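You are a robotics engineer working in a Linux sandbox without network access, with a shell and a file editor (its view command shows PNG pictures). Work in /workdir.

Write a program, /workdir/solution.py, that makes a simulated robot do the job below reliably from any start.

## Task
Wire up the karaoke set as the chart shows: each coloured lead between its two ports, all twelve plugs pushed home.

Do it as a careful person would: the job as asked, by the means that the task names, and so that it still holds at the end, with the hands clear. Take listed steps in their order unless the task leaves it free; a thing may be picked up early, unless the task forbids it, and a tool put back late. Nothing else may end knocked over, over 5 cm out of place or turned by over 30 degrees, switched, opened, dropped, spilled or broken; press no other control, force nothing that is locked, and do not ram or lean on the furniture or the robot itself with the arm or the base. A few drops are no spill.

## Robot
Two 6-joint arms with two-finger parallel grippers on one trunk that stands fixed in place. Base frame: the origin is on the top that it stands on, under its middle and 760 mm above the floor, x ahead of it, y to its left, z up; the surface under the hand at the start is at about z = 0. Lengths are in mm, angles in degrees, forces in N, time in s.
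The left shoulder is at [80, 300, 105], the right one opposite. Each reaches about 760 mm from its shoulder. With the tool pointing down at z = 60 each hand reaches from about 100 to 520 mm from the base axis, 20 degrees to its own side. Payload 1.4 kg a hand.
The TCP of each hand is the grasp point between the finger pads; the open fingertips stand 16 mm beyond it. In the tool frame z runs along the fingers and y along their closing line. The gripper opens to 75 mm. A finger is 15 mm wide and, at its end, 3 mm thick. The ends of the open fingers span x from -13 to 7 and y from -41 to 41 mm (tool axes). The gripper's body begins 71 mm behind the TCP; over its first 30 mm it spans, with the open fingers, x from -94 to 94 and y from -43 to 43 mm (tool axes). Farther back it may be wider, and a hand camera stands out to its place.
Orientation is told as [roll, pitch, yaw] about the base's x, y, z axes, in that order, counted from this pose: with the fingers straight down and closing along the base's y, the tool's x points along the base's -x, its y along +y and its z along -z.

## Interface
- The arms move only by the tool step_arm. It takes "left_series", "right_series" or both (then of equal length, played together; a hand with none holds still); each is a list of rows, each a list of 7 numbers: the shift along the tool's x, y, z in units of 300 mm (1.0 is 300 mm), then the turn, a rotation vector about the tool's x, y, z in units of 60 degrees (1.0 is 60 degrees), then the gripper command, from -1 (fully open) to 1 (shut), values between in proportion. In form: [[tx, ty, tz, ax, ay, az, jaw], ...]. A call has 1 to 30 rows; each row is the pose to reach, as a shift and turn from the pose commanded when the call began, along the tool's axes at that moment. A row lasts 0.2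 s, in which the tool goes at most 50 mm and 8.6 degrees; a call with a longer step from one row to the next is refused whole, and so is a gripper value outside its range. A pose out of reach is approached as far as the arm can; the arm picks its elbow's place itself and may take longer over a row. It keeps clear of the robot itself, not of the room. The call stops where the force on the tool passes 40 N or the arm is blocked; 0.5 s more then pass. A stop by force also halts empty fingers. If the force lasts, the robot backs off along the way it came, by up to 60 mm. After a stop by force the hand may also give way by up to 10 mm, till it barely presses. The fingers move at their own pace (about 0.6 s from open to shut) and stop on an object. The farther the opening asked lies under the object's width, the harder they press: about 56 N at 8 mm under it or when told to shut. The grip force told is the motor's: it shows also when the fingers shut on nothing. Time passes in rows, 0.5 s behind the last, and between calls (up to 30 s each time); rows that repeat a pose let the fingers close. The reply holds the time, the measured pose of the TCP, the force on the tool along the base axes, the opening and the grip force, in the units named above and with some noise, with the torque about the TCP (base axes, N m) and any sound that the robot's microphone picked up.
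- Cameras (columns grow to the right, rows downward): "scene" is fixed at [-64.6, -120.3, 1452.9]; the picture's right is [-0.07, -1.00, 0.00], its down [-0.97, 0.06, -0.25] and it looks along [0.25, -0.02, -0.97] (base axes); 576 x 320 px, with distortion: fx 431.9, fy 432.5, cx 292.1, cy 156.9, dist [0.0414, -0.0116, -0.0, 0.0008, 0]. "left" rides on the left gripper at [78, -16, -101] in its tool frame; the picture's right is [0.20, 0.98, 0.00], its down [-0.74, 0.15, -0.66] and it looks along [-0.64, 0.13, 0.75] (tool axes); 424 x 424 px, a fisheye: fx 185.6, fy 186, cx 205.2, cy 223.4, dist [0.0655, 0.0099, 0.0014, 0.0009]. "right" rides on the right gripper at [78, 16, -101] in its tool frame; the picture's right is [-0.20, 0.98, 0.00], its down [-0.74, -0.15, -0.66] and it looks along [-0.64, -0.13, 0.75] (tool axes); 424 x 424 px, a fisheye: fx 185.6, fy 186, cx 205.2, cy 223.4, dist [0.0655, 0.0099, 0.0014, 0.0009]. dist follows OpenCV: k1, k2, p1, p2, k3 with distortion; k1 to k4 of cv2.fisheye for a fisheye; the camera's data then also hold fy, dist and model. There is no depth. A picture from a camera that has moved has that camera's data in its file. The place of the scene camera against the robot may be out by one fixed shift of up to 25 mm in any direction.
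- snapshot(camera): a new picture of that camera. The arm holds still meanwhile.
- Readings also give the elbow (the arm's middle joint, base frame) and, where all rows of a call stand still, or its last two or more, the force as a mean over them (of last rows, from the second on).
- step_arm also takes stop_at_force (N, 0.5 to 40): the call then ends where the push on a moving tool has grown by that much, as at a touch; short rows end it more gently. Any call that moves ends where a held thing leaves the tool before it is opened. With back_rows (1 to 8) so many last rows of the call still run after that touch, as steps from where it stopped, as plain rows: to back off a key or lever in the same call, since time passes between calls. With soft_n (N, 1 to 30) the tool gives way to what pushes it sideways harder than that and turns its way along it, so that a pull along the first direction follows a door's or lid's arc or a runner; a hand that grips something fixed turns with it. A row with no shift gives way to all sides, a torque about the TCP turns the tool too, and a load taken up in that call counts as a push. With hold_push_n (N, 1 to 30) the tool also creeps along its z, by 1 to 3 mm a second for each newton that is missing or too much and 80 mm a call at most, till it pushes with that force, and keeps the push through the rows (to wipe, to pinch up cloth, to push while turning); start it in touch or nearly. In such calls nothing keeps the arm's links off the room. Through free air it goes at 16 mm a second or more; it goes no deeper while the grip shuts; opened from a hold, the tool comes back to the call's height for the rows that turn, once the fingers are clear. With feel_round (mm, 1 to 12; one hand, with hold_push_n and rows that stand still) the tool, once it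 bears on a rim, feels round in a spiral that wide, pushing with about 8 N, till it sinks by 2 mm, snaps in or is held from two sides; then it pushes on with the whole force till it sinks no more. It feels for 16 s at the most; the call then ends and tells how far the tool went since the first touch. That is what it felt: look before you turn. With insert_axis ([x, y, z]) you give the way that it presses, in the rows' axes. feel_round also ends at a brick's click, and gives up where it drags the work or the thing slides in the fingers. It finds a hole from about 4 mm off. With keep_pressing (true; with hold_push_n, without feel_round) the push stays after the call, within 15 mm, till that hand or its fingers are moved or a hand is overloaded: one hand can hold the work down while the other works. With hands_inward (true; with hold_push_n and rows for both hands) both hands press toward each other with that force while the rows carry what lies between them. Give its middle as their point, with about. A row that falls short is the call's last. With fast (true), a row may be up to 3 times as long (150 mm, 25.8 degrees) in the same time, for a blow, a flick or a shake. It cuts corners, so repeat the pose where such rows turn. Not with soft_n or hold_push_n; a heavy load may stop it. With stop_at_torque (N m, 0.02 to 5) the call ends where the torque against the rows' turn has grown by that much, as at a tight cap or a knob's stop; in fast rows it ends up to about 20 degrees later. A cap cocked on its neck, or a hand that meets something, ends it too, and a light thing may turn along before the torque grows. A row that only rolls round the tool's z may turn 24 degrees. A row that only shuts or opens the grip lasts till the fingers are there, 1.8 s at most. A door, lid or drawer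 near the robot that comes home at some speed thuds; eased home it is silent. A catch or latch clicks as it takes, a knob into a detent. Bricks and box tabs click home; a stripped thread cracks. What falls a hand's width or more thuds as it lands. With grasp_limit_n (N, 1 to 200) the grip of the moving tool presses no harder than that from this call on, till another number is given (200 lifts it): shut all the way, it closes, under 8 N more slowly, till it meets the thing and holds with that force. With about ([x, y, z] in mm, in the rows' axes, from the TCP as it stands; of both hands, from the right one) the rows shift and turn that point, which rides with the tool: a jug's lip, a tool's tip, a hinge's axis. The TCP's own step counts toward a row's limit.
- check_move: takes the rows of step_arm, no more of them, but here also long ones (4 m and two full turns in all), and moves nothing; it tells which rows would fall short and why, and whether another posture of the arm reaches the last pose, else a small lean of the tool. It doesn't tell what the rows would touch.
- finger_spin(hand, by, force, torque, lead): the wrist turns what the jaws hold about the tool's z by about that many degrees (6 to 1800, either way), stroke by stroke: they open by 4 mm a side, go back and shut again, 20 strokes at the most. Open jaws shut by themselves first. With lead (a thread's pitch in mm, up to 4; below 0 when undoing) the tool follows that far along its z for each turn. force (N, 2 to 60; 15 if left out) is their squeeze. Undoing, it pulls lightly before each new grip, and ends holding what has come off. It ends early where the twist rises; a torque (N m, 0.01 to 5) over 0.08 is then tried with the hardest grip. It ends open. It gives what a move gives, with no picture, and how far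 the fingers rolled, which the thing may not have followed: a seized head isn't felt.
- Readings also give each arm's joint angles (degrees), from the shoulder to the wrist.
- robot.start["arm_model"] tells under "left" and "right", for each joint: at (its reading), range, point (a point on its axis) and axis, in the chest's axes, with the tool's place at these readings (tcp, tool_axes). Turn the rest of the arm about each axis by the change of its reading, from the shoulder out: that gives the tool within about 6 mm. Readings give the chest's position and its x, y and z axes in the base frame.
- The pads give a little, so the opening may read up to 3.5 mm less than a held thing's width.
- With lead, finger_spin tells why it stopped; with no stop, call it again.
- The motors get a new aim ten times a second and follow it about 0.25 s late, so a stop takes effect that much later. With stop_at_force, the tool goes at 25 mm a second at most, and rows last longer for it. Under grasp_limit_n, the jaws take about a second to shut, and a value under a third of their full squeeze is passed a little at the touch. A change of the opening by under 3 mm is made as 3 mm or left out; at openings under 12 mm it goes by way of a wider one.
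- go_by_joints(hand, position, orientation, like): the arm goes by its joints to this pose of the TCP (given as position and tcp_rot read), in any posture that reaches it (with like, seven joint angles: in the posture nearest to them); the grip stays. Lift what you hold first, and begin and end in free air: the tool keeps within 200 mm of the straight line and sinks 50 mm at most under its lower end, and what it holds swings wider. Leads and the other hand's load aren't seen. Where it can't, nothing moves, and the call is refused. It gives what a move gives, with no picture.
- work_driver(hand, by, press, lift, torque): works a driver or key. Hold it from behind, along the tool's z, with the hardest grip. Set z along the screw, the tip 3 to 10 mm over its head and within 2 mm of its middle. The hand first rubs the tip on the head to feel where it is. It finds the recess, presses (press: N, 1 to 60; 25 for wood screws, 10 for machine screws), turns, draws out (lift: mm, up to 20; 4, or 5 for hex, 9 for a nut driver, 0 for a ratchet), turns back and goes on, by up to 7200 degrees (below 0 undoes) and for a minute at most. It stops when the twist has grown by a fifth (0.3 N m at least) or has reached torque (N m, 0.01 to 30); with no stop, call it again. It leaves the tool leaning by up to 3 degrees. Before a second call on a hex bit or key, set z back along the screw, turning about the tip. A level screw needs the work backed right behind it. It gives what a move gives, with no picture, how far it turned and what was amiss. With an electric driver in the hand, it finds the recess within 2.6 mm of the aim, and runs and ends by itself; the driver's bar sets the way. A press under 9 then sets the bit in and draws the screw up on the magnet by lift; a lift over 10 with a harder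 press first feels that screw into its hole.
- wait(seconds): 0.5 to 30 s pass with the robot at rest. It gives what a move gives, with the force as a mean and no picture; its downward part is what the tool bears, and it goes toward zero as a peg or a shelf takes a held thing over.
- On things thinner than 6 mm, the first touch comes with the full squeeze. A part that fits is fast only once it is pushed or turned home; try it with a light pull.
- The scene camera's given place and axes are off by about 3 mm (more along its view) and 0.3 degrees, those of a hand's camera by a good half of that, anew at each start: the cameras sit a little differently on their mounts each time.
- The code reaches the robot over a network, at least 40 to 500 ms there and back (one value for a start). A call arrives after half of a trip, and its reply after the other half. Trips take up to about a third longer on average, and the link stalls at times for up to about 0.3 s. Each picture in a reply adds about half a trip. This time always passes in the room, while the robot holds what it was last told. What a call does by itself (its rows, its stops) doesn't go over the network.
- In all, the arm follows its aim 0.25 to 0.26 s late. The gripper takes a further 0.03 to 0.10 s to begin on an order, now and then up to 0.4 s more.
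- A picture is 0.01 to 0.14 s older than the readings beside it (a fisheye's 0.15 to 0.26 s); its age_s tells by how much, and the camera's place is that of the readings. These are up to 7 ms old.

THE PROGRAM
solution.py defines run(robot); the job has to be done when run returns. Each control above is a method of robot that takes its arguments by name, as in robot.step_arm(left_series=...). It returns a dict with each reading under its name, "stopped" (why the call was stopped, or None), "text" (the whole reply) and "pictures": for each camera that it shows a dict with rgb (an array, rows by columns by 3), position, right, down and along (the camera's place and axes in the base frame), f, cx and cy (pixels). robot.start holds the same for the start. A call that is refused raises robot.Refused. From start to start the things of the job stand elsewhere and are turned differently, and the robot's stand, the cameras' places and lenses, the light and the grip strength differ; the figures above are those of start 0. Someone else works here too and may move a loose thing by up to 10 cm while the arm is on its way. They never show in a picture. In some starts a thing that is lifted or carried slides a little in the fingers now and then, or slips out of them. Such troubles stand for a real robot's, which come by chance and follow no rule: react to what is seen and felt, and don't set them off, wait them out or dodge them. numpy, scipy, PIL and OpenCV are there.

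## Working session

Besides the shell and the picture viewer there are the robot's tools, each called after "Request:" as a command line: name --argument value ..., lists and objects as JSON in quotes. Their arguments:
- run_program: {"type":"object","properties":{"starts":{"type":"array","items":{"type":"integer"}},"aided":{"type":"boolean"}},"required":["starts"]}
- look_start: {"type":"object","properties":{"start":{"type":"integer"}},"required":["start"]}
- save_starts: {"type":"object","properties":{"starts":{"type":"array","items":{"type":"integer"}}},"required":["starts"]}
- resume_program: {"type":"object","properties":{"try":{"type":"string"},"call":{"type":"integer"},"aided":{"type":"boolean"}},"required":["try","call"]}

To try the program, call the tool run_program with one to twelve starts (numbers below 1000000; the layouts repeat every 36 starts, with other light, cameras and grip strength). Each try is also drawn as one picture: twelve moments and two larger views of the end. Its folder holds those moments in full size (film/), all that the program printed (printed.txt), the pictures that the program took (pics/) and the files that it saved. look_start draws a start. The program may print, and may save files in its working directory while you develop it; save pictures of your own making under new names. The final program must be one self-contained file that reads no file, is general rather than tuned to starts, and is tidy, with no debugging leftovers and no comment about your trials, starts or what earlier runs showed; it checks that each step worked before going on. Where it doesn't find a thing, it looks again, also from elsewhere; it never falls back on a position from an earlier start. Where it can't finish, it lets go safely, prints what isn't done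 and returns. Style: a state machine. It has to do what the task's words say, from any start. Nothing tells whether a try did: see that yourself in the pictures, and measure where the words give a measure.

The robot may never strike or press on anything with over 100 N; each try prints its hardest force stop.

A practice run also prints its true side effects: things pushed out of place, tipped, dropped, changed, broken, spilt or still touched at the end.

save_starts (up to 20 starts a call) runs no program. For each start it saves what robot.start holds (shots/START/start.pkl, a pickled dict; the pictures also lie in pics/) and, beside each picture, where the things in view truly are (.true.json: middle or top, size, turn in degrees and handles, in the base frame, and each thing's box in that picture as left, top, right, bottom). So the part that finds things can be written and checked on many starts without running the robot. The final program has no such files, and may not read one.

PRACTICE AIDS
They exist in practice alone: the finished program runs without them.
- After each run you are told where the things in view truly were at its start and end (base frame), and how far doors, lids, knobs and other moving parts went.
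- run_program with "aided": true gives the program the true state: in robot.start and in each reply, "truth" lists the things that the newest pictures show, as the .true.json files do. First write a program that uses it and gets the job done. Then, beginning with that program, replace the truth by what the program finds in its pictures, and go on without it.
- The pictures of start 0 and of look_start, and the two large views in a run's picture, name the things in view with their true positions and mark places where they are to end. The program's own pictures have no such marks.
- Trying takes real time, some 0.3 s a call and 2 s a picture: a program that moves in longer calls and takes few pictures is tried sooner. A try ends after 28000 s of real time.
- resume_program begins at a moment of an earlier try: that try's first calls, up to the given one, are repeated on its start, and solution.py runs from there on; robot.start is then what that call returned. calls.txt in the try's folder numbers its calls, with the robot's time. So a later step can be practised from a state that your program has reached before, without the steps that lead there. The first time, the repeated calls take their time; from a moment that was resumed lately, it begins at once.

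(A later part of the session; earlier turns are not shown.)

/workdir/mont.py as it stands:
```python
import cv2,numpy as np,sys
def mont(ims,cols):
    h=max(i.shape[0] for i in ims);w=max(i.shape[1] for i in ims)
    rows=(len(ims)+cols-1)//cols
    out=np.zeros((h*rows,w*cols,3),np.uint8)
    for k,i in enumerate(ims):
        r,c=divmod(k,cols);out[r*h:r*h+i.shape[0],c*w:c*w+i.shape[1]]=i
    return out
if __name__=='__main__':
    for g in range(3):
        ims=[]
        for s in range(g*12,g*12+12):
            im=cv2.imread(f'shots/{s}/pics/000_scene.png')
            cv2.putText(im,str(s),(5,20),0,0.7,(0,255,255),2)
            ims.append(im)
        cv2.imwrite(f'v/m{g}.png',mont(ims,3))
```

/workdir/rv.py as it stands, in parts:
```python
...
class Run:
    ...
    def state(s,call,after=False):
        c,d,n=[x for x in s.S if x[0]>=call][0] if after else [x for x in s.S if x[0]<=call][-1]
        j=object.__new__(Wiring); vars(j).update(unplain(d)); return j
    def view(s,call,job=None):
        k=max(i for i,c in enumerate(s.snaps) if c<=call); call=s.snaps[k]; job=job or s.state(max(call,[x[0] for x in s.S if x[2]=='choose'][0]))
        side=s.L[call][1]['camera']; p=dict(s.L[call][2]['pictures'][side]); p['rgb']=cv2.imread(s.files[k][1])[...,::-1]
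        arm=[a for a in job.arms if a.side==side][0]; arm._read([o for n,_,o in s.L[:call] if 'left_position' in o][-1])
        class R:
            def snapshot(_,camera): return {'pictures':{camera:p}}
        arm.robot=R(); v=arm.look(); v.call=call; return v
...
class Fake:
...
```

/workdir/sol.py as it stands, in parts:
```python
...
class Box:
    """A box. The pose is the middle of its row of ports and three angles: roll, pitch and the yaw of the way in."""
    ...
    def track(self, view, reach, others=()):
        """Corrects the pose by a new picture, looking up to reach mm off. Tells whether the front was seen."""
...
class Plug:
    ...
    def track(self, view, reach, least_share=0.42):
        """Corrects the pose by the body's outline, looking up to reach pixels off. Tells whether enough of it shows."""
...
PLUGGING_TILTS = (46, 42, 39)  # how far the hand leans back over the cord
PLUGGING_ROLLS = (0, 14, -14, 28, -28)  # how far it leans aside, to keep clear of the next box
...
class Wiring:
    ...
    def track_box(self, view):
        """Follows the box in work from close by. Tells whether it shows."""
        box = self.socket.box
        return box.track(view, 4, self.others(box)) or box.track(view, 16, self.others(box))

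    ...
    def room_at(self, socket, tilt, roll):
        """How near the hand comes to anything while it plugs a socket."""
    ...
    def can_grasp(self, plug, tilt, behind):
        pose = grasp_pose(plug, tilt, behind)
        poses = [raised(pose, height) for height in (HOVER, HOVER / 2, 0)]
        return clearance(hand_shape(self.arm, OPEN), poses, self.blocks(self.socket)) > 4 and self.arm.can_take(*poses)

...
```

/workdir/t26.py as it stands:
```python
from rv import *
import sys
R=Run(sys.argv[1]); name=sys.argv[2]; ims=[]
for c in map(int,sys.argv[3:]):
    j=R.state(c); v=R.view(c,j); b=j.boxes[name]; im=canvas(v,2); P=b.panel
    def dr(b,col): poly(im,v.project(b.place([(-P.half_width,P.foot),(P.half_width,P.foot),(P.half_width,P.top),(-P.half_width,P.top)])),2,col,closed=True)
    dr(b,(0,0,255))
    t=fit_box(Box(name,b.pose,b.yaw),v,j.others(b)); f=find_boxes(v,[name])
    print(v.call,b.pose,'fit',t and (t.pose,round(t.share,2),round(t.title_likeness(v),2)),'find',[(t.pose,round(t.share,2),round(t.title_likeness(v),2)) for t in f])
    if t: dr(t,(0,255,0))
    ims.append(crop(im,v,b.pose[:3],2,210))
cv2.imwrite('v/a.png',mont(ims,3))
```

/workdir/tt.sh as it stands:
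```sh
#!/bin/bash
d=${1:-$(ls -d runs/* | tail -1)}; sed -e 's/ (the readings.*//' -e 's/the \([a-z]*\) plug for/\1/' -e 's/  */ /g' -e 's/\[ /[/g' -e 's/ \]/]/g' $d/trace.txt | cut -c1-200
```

```bash
cd /workdir; ./tt.sh runs/039_start43 | grep -vE "gap|CARRY|ENTER|T[0-9]|None snap|seen .* miss|P[23]\.|hold|PUSH|VERIFY" | cut -c1-190
```

```text
 0 SURVEY None None
 34 LEFT(446,532,-1.7) MICS(443,373,-0.2) MIXER(349,153,-1.1) MUSIC(503,-10,14.1) RIGHT(449,-233,-2.7) 
 bl(321,629,-5) gr(368,588,-11) ye(278,583,-4) gr(321,322,-11) ye(286,233,-5) bl(253,195,-6) re(285,75,-0) pu(304,27,-22) pu(228,-236,-27) re(282,-282,-1) or(247,-326,8)
 34 SEARCH None None
 70 LEFT(446,532,-1.7) MICS(443,373,-0.2) MIXER(349,153,-1.1) MUSIC(503,-10,14.1) RIGHT(449,-233,-2.7) 
 bl(319,631,-4) gr(365,590,-11) ye(275,584,-4) gr(319,325,-12) ye(284,237,-2) bl(251,194,-5) re(280,74,-1) pu(298,26,-24) pu(226,-234,-26) re(282,-280,-1) or(246,-323,10)
 70 SEARCH None left
 73 LEFT(446,532,-1.7) MICS(443,373,-0.2) MIXER(349,153,-1.1) MUSIC(503,-10,14.1) RIGHT(449,-233,-2.7) 
 bl(319,631,-4) gr(365,590,-11) ye(275,584,-4) gr(322,324,-5) ye(287,237,-0) bl(253,196,-5) or(165,112,9) re(282,75,-0) pu(301,27,-21) pu(226,-234,-26) re(282,-280,-1) or(246,-323,10)
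 73 MAKE_ROOM purple MUSIC L left
 83 press 3.0 [499.9 -75.4 45.3] [-2.2 -1.9 -1.6] box [498.9 -10.4 11.9] f [-2. -4. 0.]
 84 press 3.4 [500.1 -76.3 45.2] [-4.3 -3.3 -2.4] box [498.9 -10.4 11.9] f [-2. -3. -0.]
 85 press 4.1 [501.3 -76.4 43.2] [-5.3 -4. -5.3] box [498.9 -10.4 11.9] f [-2. -5. 1.]
 86 press 5.0 [507.4 -76.3 49.3] [-1.5 -4.2 -1.] box [498.9 -10.4 11.9] f [-4. -4. 0.]
 87 press 5.4 [510.1 -76. 50.9] [-0.9 -4.5 1.8] box [498.9 -10.4 11.9] f [-3. -4. 1.]
 88 press 5.6 [514.5 -75.6 46.7] [1.2 -4.4 -0.4] box [498.9 -10.4 11.9] f [-7. 0. -1.]
 89 press 5.6 [516.5 -76.4 45.7] [0.9 -5.4 -1.4] box [498.9 -10.4 11.9] f [-3. -5. 0.]
 90 press 5.6 [519.1 -76.4 48.8] [1.2 -5.9 1.2] box [498.9 -10.4 11.9] f [-7. 0. -0.]
 91 press 5.6 [520.4 -76.2 48.3] [0.3 -6. 1.6] box [498.9 -10.4 11.9] f [-7. -0. -1.]
 92 press 5.8 [520.4 -75.8 48.5] [0.3 -5.9 2.6] box [498.9 -10.4 11.9] f [-7. 1. -0.]
 93 LEFT(446,532,-1.7) MICS(443,373,-0.2) MIXER(349,153,-1.1) MUSIC(513,-20,20.8) RIGHT(449,-233,-2.7) 
 bl(319,631,-4) gr(365,590,-11) ye(275,584,-4) gr(322,324,-5) ye(287,237,-0) bl(253,196,-5) or(165,112,9) re(282,75,-0) pu(301,27,-21) pu(226,-234,-26) re(282,-280,-1) or(246,-323,10)
 93 MAKE_ROOM purple MUSIC L left
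 95 TROUBLE the left arm cannot reach [310. -113. 134.]
 95 RECOVER purple MUSIC L left
 97 MAKE_ROOM purple MUSIC L left
 99 TROUBLE the left arm cannot reach [310. -113. 134.]
 99 RECOVER purple MUSIC L left
 101 LOCATE red MIXER MUSIC R left
 105 PICK red MIXER MUSIC R left tilt 46 0 8.0 [283.1 75.5 4.6 -2.5 -1.2] spot None
 140 measure MUSIC R True 0.0 seen 0.1 sharp 0.12 True [348.9 152.9 -1.2]
 140 LOCATE purple MIXER MUSIC L left
 144 PICK purple MIXER MUSIC L left tilt 46 0 8.0 [301.3 28. 5.2 -1.4 -25.6] spot None
 179 measure MUSIC L True 0.0 seen -2.0 sharp 0.22 True [348.6 153. -1.]
 179 measure MUSIC R True 0.0 seen -0.0 sharp 0.12 True [348.6 153. -1.]
 179 LOCATE orange MIXER OUT R left
 185 PICK orange MIXER OUT R left tilt 39 0 8.0 [164.9 111.2 8.6 -0.2 9.2] spot None
 196 note MIXER True [348.6 153. 30.2 -1.] [347.4 150.1 34.2 0.5 0.4 -1.3]
 226 measure OUT R True 0.0 seen -0.3 sharp 0.11 True [349.2 153. -1.1]
 226 measure MUSIC R True 0.0 seen 1.3 sharp 0.12 True [349.2 153. -1.1]
 226 LOCATE yellow MIXER MIC 1 left
 284 PICK yellow MIXER MIC 1 left tilt 20 0 0 [286.1 236. 6.5 -2. -1.7] spot [310. 368.]
 292 LAY_DOWN yellow MIXER MIC 1 left
 298 LOCATE blue MIXER OUT L left
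 313 PICK blue MIXER OUT L left tilt 20 0 0 [251.9 195.9 7.2 -0.5 -9.4] spot [280. 171.9]
 321 LAY_DOWN blue MIXER OUT L left
 327 LOCATE blue MIXER OUT L left
 331 PICK blue MIXER OUT L left tilt 46 0 8.0 [278.5 174.3 7.1 -0.8 -8.2] spot None
 372 measure OUT L True 0.0 seen -0.6 sharp 0.25 True [346.5 152.8 -0.6]
 372 LOCATE green MIXER MIC 2 left
 376 PICK green MIXER MIC 2 left tilt 46 0 8.0 [319.9 324.1 6.5 -1.6 -9.6] spot None
 421 measure MIC 2 True 0.0 seen -0.0 sharp 0.13 True [347.1 152.8 -0.5]
 421 measure MUSIC L True 0.0 seen -1.6 sharp 0.25 True [347.1 152.8 -0.5]
 421 LOCATE yellow MIXER MIC 1 left
 424 LOCATE yellow MIXER MIC 1 left
 469 PICK yellow MIXER MIC 1 left tilt 20 0 0 [271.4 307.7 6.3 -2. 12.7] spot [310. 343.7]
 477 LAY_DOWN yellow MIXER MIC 1 left
 483 LOCATE yellow MIXER MIC 1 left
 487 PICK yellow MIXER MIC 1 left tilt 46 0 8.0 [308.2 341.6 6.6 -1.2 9.] spot None
 530 measure MIC 1 True 0.0 seen -0.5 sharp 0.11 True [347. 152.8 -0.6]
 530 measure OUT L True 0.0 seen -0.3 sharp 0.24 True [347. 152.8 -0.6]
 530 measure MIC 2 True 0.0 seen -0.3 sharp 0.15 True [347. 152.8 -0.6]
 530 LOCATE green MICS B left
 534 PICK green MICS B left tilt 46 0 8.0 [305.1 435.1 6.5 -1.7 -2.8] spot None
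 545 note MICS True [442.7 372.8 30. -0.2] [438.2 374.2 29.9 0.5 2.5 2.2]
 575 measure B True 0.0 seen -0.6 sharp 0.14 True [443.3 373.1 -1.3]
 575 LOCATE yellow MICS A left
 579 PICK yellow MICS A left tilt 46 0 8.0 [271.9 578.2 6.4 -2.5 14.4] spot None
 622 measure A True 0.0 seen -1.3 sharp 0.13 True [443.5 371.9 0.2]
 622 measure B True 0.0 seen -0.5 sharp 0.15 True [443.5 371.9 0.2]
 622 LOCATE blue LEFT IN left
 626 PICK blue LEFT IN left tilt 46 0 8.0 [318.3 631.3 6.4 -1.1 -9.3] spot None
 637 note LEFT True [445.8 532.5 30. -1.7] [438.3 537.1 29.7 0.3 0.9 1.4]
 643 TROUBLE blue LEFT IN and its port are not both in sight
 643 RECOVER blue LEFT IN left
 643 LAY_DOWN blue LEFT IN left
 651 LOCATE purple MUSIC L right
 654 LOCATE red MUSIC R right
 658 PICK red MUSIC R right tilt 46 0 8.0 [279.9 -275.6 4.9 -1.7 -20.3] spot None
 669 note MUSIC True [512.9 -19.6 28.7 20.8] [519. -12.3 29.2 0.4 1.2 20.8]
 695 note MUSIC True [520.4 -13.6 29.2 20.3] [519.3 -15.2 27.5 0.4 -0.1 20.6]
 695 measure R True 0.0 seen -0.0 sharp 0.15 True [519.3 -15.2 20.6]
 695 LOCATE orange RIGHT IN right
 721 PICK orange RIGHT IN right tilt 10 0 0 [246.6 -323.1 5.9 -2.6 10.] spot [340. -275.1]
 729 LAY_DOWN orange RIGHT IN right
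 735 LOCATE orange RIGHT IN right
 739 PICK orange RIGHT IN right tilt 46 0 8.0 [337.2 -277.4 6. -2.9 21.9] spot None
 782 measure IN True 0.0 seen -0.6 sharp 0.14 True [451.4 -236.8 -0.9]
 784 LOCATE blue LEFT IN left
 788 PICK blue LEFT IN left tilt 46 0 8.0 [319.7 635.8 6.4 -1.7 -7.9] spot None
 833 measure IN True 0.0 seen -0.5 sharp 0.14 True [443.5 537.9 -5.9]
 835 LOCATE purple MUSIC L right
 845 PICK purple MUSIC L right tilt 20 0 0 [362.9 -77.7 4.9 -2. 34.3] spot [385. -41.7]
 853 LAY_DOWN purple MUSIC L right
 859 LOCATE purple MUSIC L right
 881 PICK purple MUSIC L right tilt 20 0 0 [382.3 -45.5 5.3 -1.5 34.7] spot [340. -21.5]
 889 LAY_DOWN purple MUSIC L right
 895 LOCATE purple MUSIC L right
 911 PICK purple MUSIC L right tilt 20 0 0 [334.7 -32.5 5.6 -0.3 49.] spot [385. -56.5]
 919 LAY_DOWN purple MUSIC L right
 925 LOCATE purple MUSIC L right
 951 PICK purple MUSIC L right tilt 20 0 0 [380.9 -57.6 5. -2.6 28.1] spot [340. -21.6]
 959 LAY_DOWN purple MUSIC L right
 965 LOCATE purple MUSIC L right
 981 PICK purple MUSIC L right tilt 20 0 0 [335.5 -31.6 5. -1.1 46.2] spot [385. -55.6]
 989 LAY_DOWN purple MUSIC L right
 995 LOCATE purple MUSIC L right
1023 PICK purple MUSIC L right tilt 20 0 0 [380.3 -57. 5.6 -0.7 27.] spot [340. -21.]
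1031 LAY_DOWN purple MUSIC L right
1037 LOCATE purple MUSIC L right
1049 PICK purple MUSIC L right tilt 33 0 0 [336.9 -31.2 4. -2.9 46.7] spot [385. -55.2]
1057 LAY_DOWN purple MUSIC L right
1069 measure OUT L True 0.0 seen 0.0 sharp 0.26 True [346.5 151.5 -1.]
1069 measure MIC 1 True 0.0 seen 0.3 sharp 0.11 True [346.5 151.5 -1.]
1073 measure IN True 0.0 seen -0.8 sharp 0.13 True [442.1 540. -5.5]
1077 measure A True 0.0 seen -1.4 sharp 0.14 True [443.6 371.6 0.2]
1077 measure B True 0.0 seen -0.2 sharp 0.15 True [443.6 371.6 0.2]
1081 measure MIC 2 True 0.0 seen 1.5 sharp 0.15 True [346.7 151.3 -0.8]
1081 measure MUSIC L True 0.0 seen -1.6 sharp 0.23 True [346.7 151.3 -0.8]
1085 measure MUSIC R True 0.0 seen -0.1 sharp 0.11 True [347.9 151.3 -0.6]
1085 measure OUT R True 0.0 seen 0.4 sharp 0.11 True [347.9 151.3 -0.6]
1091 measure R True 0.0 seen -1.2 sharp 0.14 True [517.7 -13.3 20.6]
1095 measure IN True 0.0 seen -0.8 sharp 0.15 True [451.1 -236.6 -1.]
1095 FINISH orange RIGHT IN right
1098 LEFT(442,540,-5.5) MICS(444,372,0.2) MIXER(348,151,-0.6) MUSIC(518,-13,20.6) RIGHT(451,-237,-1.0) 
 pu(385,-55,0)
1098 real time 2841
```

View /workdir/runs/039_start43/film.png

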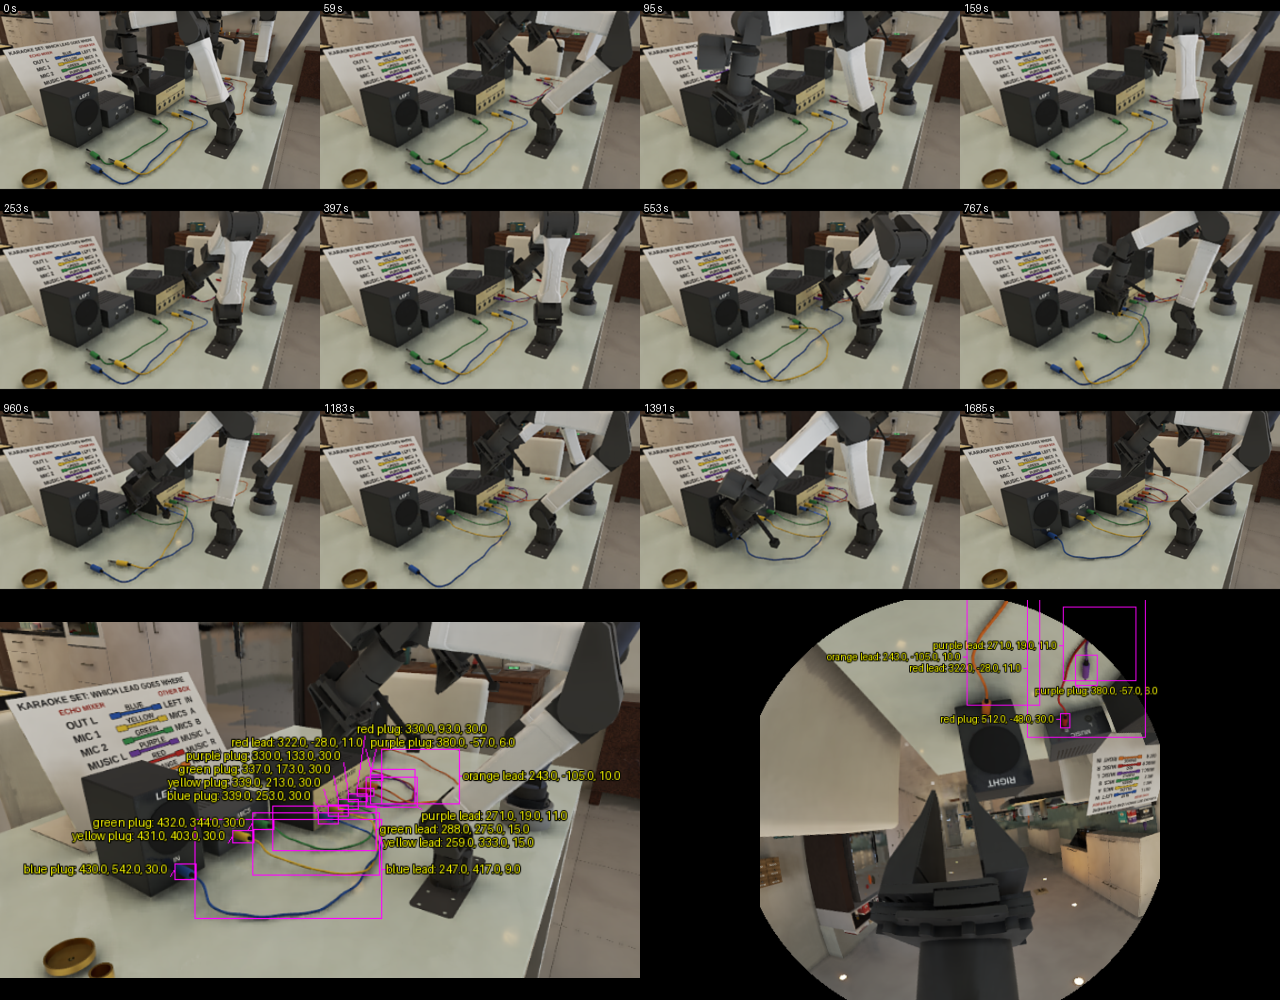

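```bash
cd /workdir && ./tt.sh runs/039_start65 | grep -vE "gap|CARRY|ENTER|T[0-9]|None snap|seen .* miss|P[23]\.|hold|PUSH|VERIFY|press|^ [a-z][a-z]\(" | cut -c1-150; cat > pu.sh <<'EOF'
#!/bin/bash
for r in "$@"; do echo $r; ./tt.sh $r | grep -E "PUSH| T[0-9]|seen .* miss|snap|BACK" | tr -d '[]' | awk '/PUSH/{printf "\n%s %s %s %s %s:", $1,$3,$4,$5,$6} /BACK/{printf " BACKOFF"} / T[0-9]/{printf " %s",$2; if(s){printf "=%s",-$4; s=0}} /seen/{printf "=%s(%.0f)",$3,$6} /snap/{printf " SNAP"; s=1}'; echo; done
EOF
chmod +x pu.sh; ./pu.sh runs/039_start65 runs/039_start43
```

```text
 0 SURVEY None None
 34 LEFT(438,238,0.4) MICS(420,82,1.4) MIXER(353,-143,-0.2) MUSIC(526,-274,-11.5) RIGHT(463,-519,-12.5) 
 34 MAKE_ROOM red MUSIC R right
 38 note MUSIC True [526.1 -273.6 30. -11.5] [529. -275.4 25.7 -0.2 0.9 -9.8]
 54 LEFT(438,238,0.4) MICS(420,82,1.4) MIXER(353,-143,-0.2) MUSIC(538,-290,-2.5) RIGHT(463,-519,-12.5) 
 54 MAKE_ROOM red MUSIC R right
 74 LEFT(438,238,0.4) MICS(420,82,1.4) MIXER(353,-143,-0.2) MUSIC(553,-304,6.0) RIGHT(463,-519,-12.5) 
 74 MAKE_ROOM red MUSIC R right
 78 note MUSIC True [553.4 -303.8 27. 6.] [557.3 -303.4 25.8 0.2 0.1 7.8]
 78 LEFT(438,238,0.4) MICS(420,82,1.4) MIXER(353,-143,-0.2) MUSIC(557,-303,7.8) RIGHT(463,-519,-12.5) 
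 78 MAKE_ROOM purple MUSIC L right
 98 LEFT(438,238,0.4) MICS(420,82,1.4) MIXER(353,-143,-0.2) MUSIC(563,-310,9.9) RIGHT(463,-519,-12.5) 
 98 MAKE_ROOM purple MUSIC L right
 102 note MUSIC True [562.6 -309.6 27.1 9.9] [564.2 -308.1 26.2 0.8 -0.2 12.4]
 102 LEFT(438,238,0.4) MICS(420,82,1.4) MIXER(353,-143,-0.2) MUSIC(564,-308,12.4) RIGHT(463,-519,-12.5) 
 102 MAKE_ROOM purple MUSIC L right
 106 LEFT(438,238,0.4) MICS(420,82,1.4) MIXER(353,-143,-0.2) MUSIC(564,-309,12.2) RIGHT(463,-519,-12.5) 
 106 LOCATE yellow MIXER MIC 1 right
 110 PICK yellow MIXER MIC 1 right tilt 46 0 8.0 [263.9 -68.3 5.9 -2.7 0.7] spot None
 147 measure MIC 1 True 0.0 seen 0.6 sharp 0.14 True [353.2 -143.1 -0.2]
 147 LOCATE blue MIXER OUT L right
 151 PICK blue MIXER OUT L right tilt 46 0 8.0 [221.3 -108.8 5.7 -2.3 -4.] spot None
 188 measure OUT L True 0.0 seen -0.9 sharp 0.25 True [353.5 -143. -0.1]
 188 measure MIC 1 True 0.0 seen 0.5 sharp 0.13 True [353.5 -143. -0.1]
 188 LOCATE green MIXER MIC 2 right
 192 PICK green MIXER MIC 2 right tilt 46 0 8.0 [281.1 -15.6 6.2 -3.9 -11.5] spot None
 233 note MIXER True [352.9 -140. 30. -0.2] [353.2 -143.3 29.6 -0.1 0.7 -0.1]
 233 measure MIC 2 True 0.0 seen 0.5 sharp 0.16 True [353.2 -143.3 -0.1]
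 233 measure MIC 1 True 0.0 seen 0.5 sharp 0.13 True [353.2 -143.3 -0.1]
 233 LOCATE red MIXER MUSIC R right
 248 PICK red MIXER MUSIC R right tilt 20 0 0 [257.4 -218.2 4.3 -3.1 0.8] spot [310. -290.2]
 256 LAY_DOWN red MIXER MUSIC R right
 262 LOCATE purple MIXER MUSIC L right
 302 PICK purple MIXER MUSIC L right tilt 0 0 0 [254.3 -258.6 4.9 -2.1 2.8] spot [310. -330.6]
 310 LAY_DOWN purple MIXER MUSIC L right
 316 LOCATE orange MIXER OUT R right
 329 PICK orange MIXER OUT R right tilt 20 0 0 [230.7 -180. 5.9 -1.6 2.6] spot [280. -156.]
 337 LAY_DOWN orange MIXER OUT R right
 343 LOCATE orange MIXER OUT R right
 347 PICK orange MIXER OUT R right tilt 46 0 8.0 [277.7 -157.9 6.5 -1.9 0.9] spot None
 388 measure OUT R True 0.0 seen 1.3 sharp 0.13 True [351.5 -143.3 -0.4]
 388 LOCATE red MIXER MUSIC R right
 392 PICK red MIXER MUSIC R right tilt 46 0 8.0 [302.2 -289.3 5.1 -1.8 -20.] spot None
 429 measure MUSIC R True 0.0 seen 0.1 sharp 0.17 True [351.7 -143.3 -0.5]
 429 measure OUT R True 0.0 seen 1.7 sharp 0.13 True [351.7 -143.3 -0.5]
 429 LOCATE purple MIXER MUSIC L right
 433 PICK purple MIXER MUSIC L right tilt 46 0 8.0 [308. -323.4 5.5 -0.8 -46.5] spot None
 468 measure MUSIC L True 0.0 seen -3.6 sharp 0.24 True [352.4 -143.1 -0.5]
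 468 measure MIC 2 True 0.0 seen 0.3 sharp 0.17 True [352.4 -143.1 -0.5]
 468 measure MUSIC R True 0.0 seen -0.5 sharp 0.16 True [352.4 -143.1 -0.5]
 468 LOCATE purple MUSIC L right
 471 LOCATE purple MUSIC L right
 475 PICK purple MUSIC L right tilt 42 14 8.0 [251.2 -450.8 5. -1.3 -29.4] spot None
 508 measure L True 0.0 seen -0.7 sharp 0.13 True [564.5 -307.9 12.2]
 508 LOCATE red MUSIC R right
 512 PICK red MUSIC R right tilt 46 0 8.0 [263.3 -570.2 4.6 -2.5 -19.2] spot None
 545 note MUSIC True [565.7 -309.1 27.6 12.2] [562.3 -309.3 26.6 0.2 -0.4 11.6]
 545 measure R True 0.0 seen -0.3 sharp 0.14 True [562.3 -309.3 11.6]
 545 measure L True 0.0 seen -1.2 sharp 0.15 True [562.3 -309.3 11.6]
 547 LOCATE green MICS B left
 550 LOCATE green MICS B left
 554 PICK green MICS B left tilt 46 0 8.0 [306.5 166.3 7.3 -0.6 19.] spot None
 593 measure B True 0.0 seen 1.4 sharp 0.15 True [419.5 82.9 0.9]
 593 LOCATE yellow MICS A left
 606 PICK yellow MICS A left tilt 20 0 0 [265.2 280.8 6.3 -2. 15.8] spot [355. 172.8]
 614 LAY_DOWN yellow MICS A left
 620 LOCATE yellow MICS A left
 624 PICK yellow MICS A left tilt 46 0 8.0 [347.5 183.5 5.2 -5.4 -31.7] spot None
 667 measure A True 0.0 seen 0.7 sharp 0.16 True [420.8 81.2 2.5]
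 667 measure B True 0.0 seen 0.9 sharp 0.16 True [420.8 81.2 2.5]
 669 LOCATE orange RIGHT IN right
 673 PICK orange RIGHT IN right tilt 46 0 8.0 [246.3 -621.6 5.9 -2.4 11.9] spot None
 710 measure IN True 0.0 seen 0.1 sharp 0.17 True [464.2 -520.3 -11.9]
 712 LOCATE blue LEFT IN left
 729 PICK blue LEFT IN left tilt 10 0 0 [251.7 333.5 7.6 0.1 -9.7] spot [340. 285.5]
 737 LAY_DOWN blue LEFT IN left
 743 LOCATE blue LEFT IN left
 747 PICK blue LEFT IN left tilt 46 0 8.0 [336.6 289. 7.4 -0.3 -24.] spot None
 784 measure IN True 0.0 seen -0.1 sharp 0.18 True [438.7 240.3 -0.7]
 790 measure OUT L True 0.0 seen -0.1 sharp 0.27 True [352.6 -141.6 -0.3]
 790 measure MIC 1 True 0.0 seen 0.7 sharp 0.14 True [352.6 -141.6 -0.3]
 796 measure A True 0.0 seen -0.1 sharp 0.19 True [419.6 79.4 2.1]
 796 measure B True 0.0 seen 1.1 sharp 0.15 True [419.6 79.4 2.1]
 802 measure MIC 2 True 0.0 seen 0.0 sharp 0.15 True [352.2 -142.1 -0.2]
 802 measure MUSIC L True 0.0 seen -1.6 sharp 0.26 True [352.2 -142.1 -0.2]
 806 measure L True 0.0 seen -0.4 sharp 0.15 True [564. -309.7 12.2]
 806 measure R True 0.0 seen -0.5 sharp 0.13 True [564. -309.7 12.2]
 810 measure MUSIC R True 0.0 seen 0.8 sharp 0.17 True [351.6 -142.5 -0.2]
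 810 measure OUT R True 0.0 seen 1.0 sharp 0.16 True [351.6 -142.5 -0.2]
 814 measure IN True 0.0 seen 0.3 sharp 0.16 True [463.4 -521.9 -12.]
 814 FINISH orange RIGHT IN right
 817 LEFT(439,240,-0.7) MICS(420,79,2.1) MIXER(352,-142,-0.2) MUSIC(564,-310,12.2) RIGHT(463,-522,-12.0) 
 
 817 real time 2272
runs/039_start65

133 yellow MIXER MIC 1: T6.0=17.0(354) T6.0=22.1(354) T6.0=27.6(354) SNAP T6.0=30.2
174 blue MIXER OUT L: T6.0=18.6(353) T6.0=23.9(353) T6.0=28.9(354) SNAP T6.0=33.4
215 green MIXER MIC 2: T6.0=11.7(352) T6.0=17.9(352) T6.0=22.5(352) T6.0=26.0(352) T6.0=29.1(353) SNAP T6.0=32.5
370 orange MIXER OUT R: T6.0=11.9(351) T6.0=17.1(352) T6.0=21.8(352) T6.0=25.0(352) T6.0=28.4(352) SNAP T6.0=31.8
417 red MIXER MUSIC R: T6.0=10.5(352) T6.0=11.4(353) SNAP T7.0=14.9
458 purple MIXER MUSIC L: T6.0=12.0(353) SNAP T6.0=15.6
498 purple MUSIC L right: T6.0=9.4(567) SNAP T6.0=12.6
535 red MUSIC R right: T6.0=10.7(566) SNAP T6.0=13.3
577 green MICS B left: T6.0=17.5(420) T6.0=21.8(421) T6.0=24.9(421) T6.0=27.8(421) SNAP T6.0=31.1
647 yellow MICS A left: T6.0=12.8(418) T6.0=17.9(418) T6.0=20.0(419) T6.0=20.5(419) T7.0=21.5(421) T6.0=24.4(421) SNAP T6.0=27.5
696 orange RIGHT IN right: T6.0=17.0(466) T6.0=21.3(467) T6.0=26.0(467) SNAP T6.0=29.8
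770 blue LEFT IN left: T6.0=13.4(442) T6.0=18.9(442) T6.0=24.4(442) SNAP T6.0=26.2
runs/039_start43

128 red MIXER MUSIC R: T6.0=10.6(350) T6.0=13.4(350) SNAP T6.0=15.4
167 purple MIXER MUSIC L: T6.0=11.3(350) T6.0=13.0(350) SNAP T6.0=15.4
208 orange MIXER OUT R: T6.0=16.1(348) T6.0=21.0(348) T6.0=25.0(348) T6.0=28.5(348) T6.0=31.9(348) SNAP T6.0=34.2
354 blue MIXER OUT L: T6.0=14.0(347) T6.0=19.6(348) T6.0=24.2(347) T6.0=27.9(348) T6.0=31.8(347) SNAP T6.0=33.8
401 green MIXER MIC 2: T6.0=11.7(347) T6.0=17.3(347) T6.0=20.1(347) T6.0=22.0(348) T6.0=24.4(348) T6.0=26.7(348) SNAP T6.0=29
510 yellow MIXER MIC 1: T6.0=12.3(348) T6.0=16.4(348) T6.0=19.7(348) T6.0=22.4(348) T6.0=25.3(348) T6.0=28.4(349) SNAP T6.0=30.3
557 green MICS B left: T6.0=13.7(445) T6.0=19.5(445) T6.0=22.4(445) T6.0=25.4(445) T6.0=28.6(445) SNAP T6.0=31.6
602 yellow MICS A left: T6.0=15.5(443) T6.0=20.4(443) T6.0=23.6(443) T6.0=26.1(443) T6.0=28.5(443) T6.0=30.7(444) SNAP T6.0=33.1
681 red MUSIC R right: T6.0=11.5(520) T6.0=12.9(520) T6.0=14.7(520) SNAP T6.0=16.8
762 orange RIGHT IN right: T6.0=12.2(453) T6.0=15.9(453) T6.0=19.2(453) T6.0=22.0(453) T6.0=24.3(453) T6.0=26.8(454) SNAP T6.0=29.1
811 blue LEFT IN left: T6.0=13.2(446) T6.0=17.4(446) T6.0=19.7(446) T6.0=21.2(445) T6.0=23.1(445) T6.0=25.3(446) T6.0=27.9(445) SNAP T6.0=30.4
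```

```bash
cd /workdir && ./tt.sh runs/039_start43 | awk '$1>=626 && $1<=643' ; python t26.py 039_start43 LEFT 637 640 642 643 ; cp v/a.png v/b.png
```

```text
 626 PICK blue LEFT IN left tilt 46 0 8.0 [318.3 631.3 6.4 -1.1 -9.3] spot None
 633 hold [16.5 0. -9.7 -2.1 0.] 13.6 f [-0. 1. 1.]
 634 CARRY blue LEFT IN left
 637 note LEFT True [445.8 532.5 30. -1.7] [438.3 537.1 29.7 0.3 0.9 1.4]
 640 gap 18.1 side -1.5 up -21.8 box [441.8 535.6 27.8 -0.6] held [0.3 -9.9 -1.9 -0.] f [-0. 1. 1.]
 640 ENTER blue LEFT IN left
 643 TROUBLE blue LEFT IN and its port are not both in sight
 643 RECOVER blue LEFT IN left
 643 LAY_DOWN blue LEFT IN left
637 [445.8 532.5  30.    0.    0.   -1.7] fit (array([438.3, 537.1,  29.7,   0.3,   0.9,   1.4]), np.float64(0.73), 0.0) find []
640 [441.8 535.6  27.8   0.5   1.2  -0.6] fit (array([445.3, 535.4,  27.2,   0.3,   2.6,  -4.7]), np.float64(0.5), 0.0) find []
642 [441.8 535.6  27.8   0.5   1.2  -0.6] fit (array([444.4, 536.6,  26.2,   0.4,   0.7,  -4.5]), 0.0, 0.0) find []
643 [441.8 535.6  27.8   0.5   1.2  -0.6] fit (array([444.4, 536.6,  26.3,   0.4,   0.7,  -4.3]), 0.0, 0.0) find []
```

View /workdir/v/b.png

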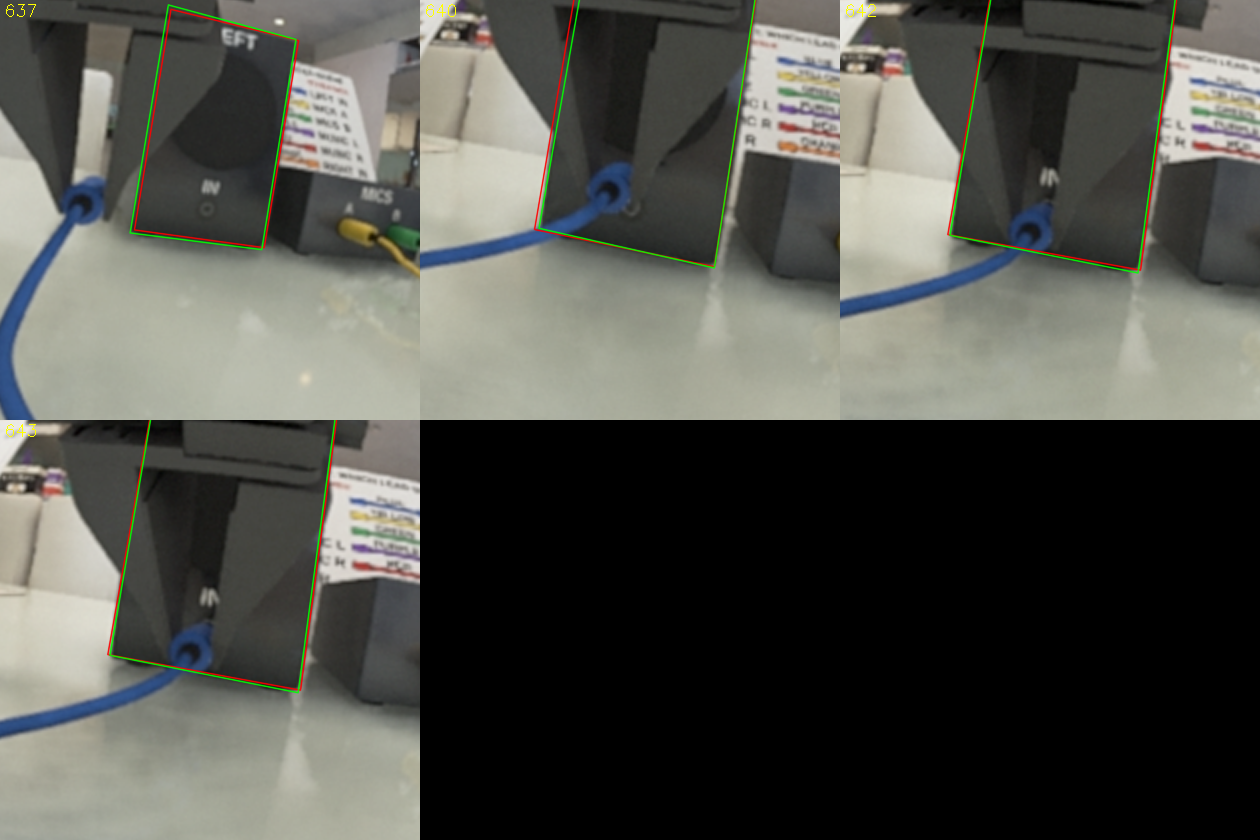

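```bash
cd /workdir && cat > t30.py <<'EOF'
from rv import *
R=Run('039_start43')
j=R.state(640); v=R.view(642,j); b=j.socket.box
print('held',copy.deepcopy(j.held).track(v,4),j.held.sightings)
M=Box._marks
def m(s,view,blind,r):
    o=M(s,view,blind,r); print('  r',r,len(o[0]),round(o[1],2),[tuple(np.round(k[0]).astype(int).tolist()) for k in o[0]]); return o
Box._marks=m
print(j.track_box(v),b.pose)
Box._marks=M
for c in (859,895):
    j=R.state(c); j.robot=Fake()
    for a in j.arms: a.robot=j.robot
    p=R.state(c+30).plug
    print(p.pose,[(t,r,round(j.room_at(j.socket,t,r),1)) for r in PLUGGING_ROLLS for t in PLUGGING_TILTS])
    print([j.can_grasp(p,t,8) for t in PLUGGING_TILTS])
print(j.arms[0].chain.limits.T)
EOF
python t30.py
```

```text
held True 1
  r 4 7 0.9 [(0, 17), (0, 17), (-42, -25), (21, -25), (42, -25), (-54, -13), (54, -13)]
  r 2.5 7 0.93 [(0, 17), (0, 17), (-42, -25), (21, -25), (42, -25), (-54, -13), (54, -13)]
  r 16 4 1.17 [(0, 17), (0, 17), (0, 30), (0, 30)]
  r 8 4 0.62 [(0, 17), (0, 17), (-54, -13), (54, -13)]
  r 4 7 0.93 [(0, 17), (0, 17), (-42, -25), (21, -25), (42, -25), (-54, -13), (54, -13)]
  r 2.5 7 0.92 [(0, 17), (0, 17), (-42, -25), (21, -25), (42, -25), (-54, -13), (54, -13)]
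False [441.8 535.6  27.8   0.5   1.2  -0.6]
[384.4 -43.2   6.2  -2.2  34.8] [(46, 0, np.float64(-14.2)), (42, 0, np.float64(-16.2)), (39, 0, np.float64(-17.4)), (46, 14, np.float64(-2.7)), (42, 14, np.float64(-4.1)), (39, 14, np.float64(-4.9)), (46, -14, np.float64(-27.2)), (42, -14, np.float64(-26.3)), (39, -14, np.float64(-25.8)), (46, 28, np.float64(-7.4)), (42, 28, np.float64(-7.2)), (39, 28, np.float64(-8.7)), (46, -28, np.float64(-36.0)), (42, -28, np.float64(-38.7)), (39, -28, np.float64(-37.6))]
[True, True, True]
[385.  -56.5   6.    0.    0. ] [(46, 0, np.float64(-14.2)), (42, 0, np.float64(-16.2)), (39, 0, np.float64(-17.4)), (46, 14, np.float64(-2.7)), (42, 14, np.float64(-4.1)), (39, 14, np.float64(-4.9)), (46, -14, np.float64(-27.2)), (42, -14, np.float64(-26.3)), (39, -14, np.float64(-25.8)), (46, 28, np.float64(-7.4)), (42, 28, np.float64(-7.2)), (39, 28, np.float64(-8.7)), (46, -28, np.float64(-36.0)), (42, -28, np.float64(-38.7)), (39, -28, np.float64(-37.6))]
[True, True, True]
[[-148.  -88.    2.  -88.    2. -118.]
 [ 173.  118.  175.   88.  178.  118.]]
```

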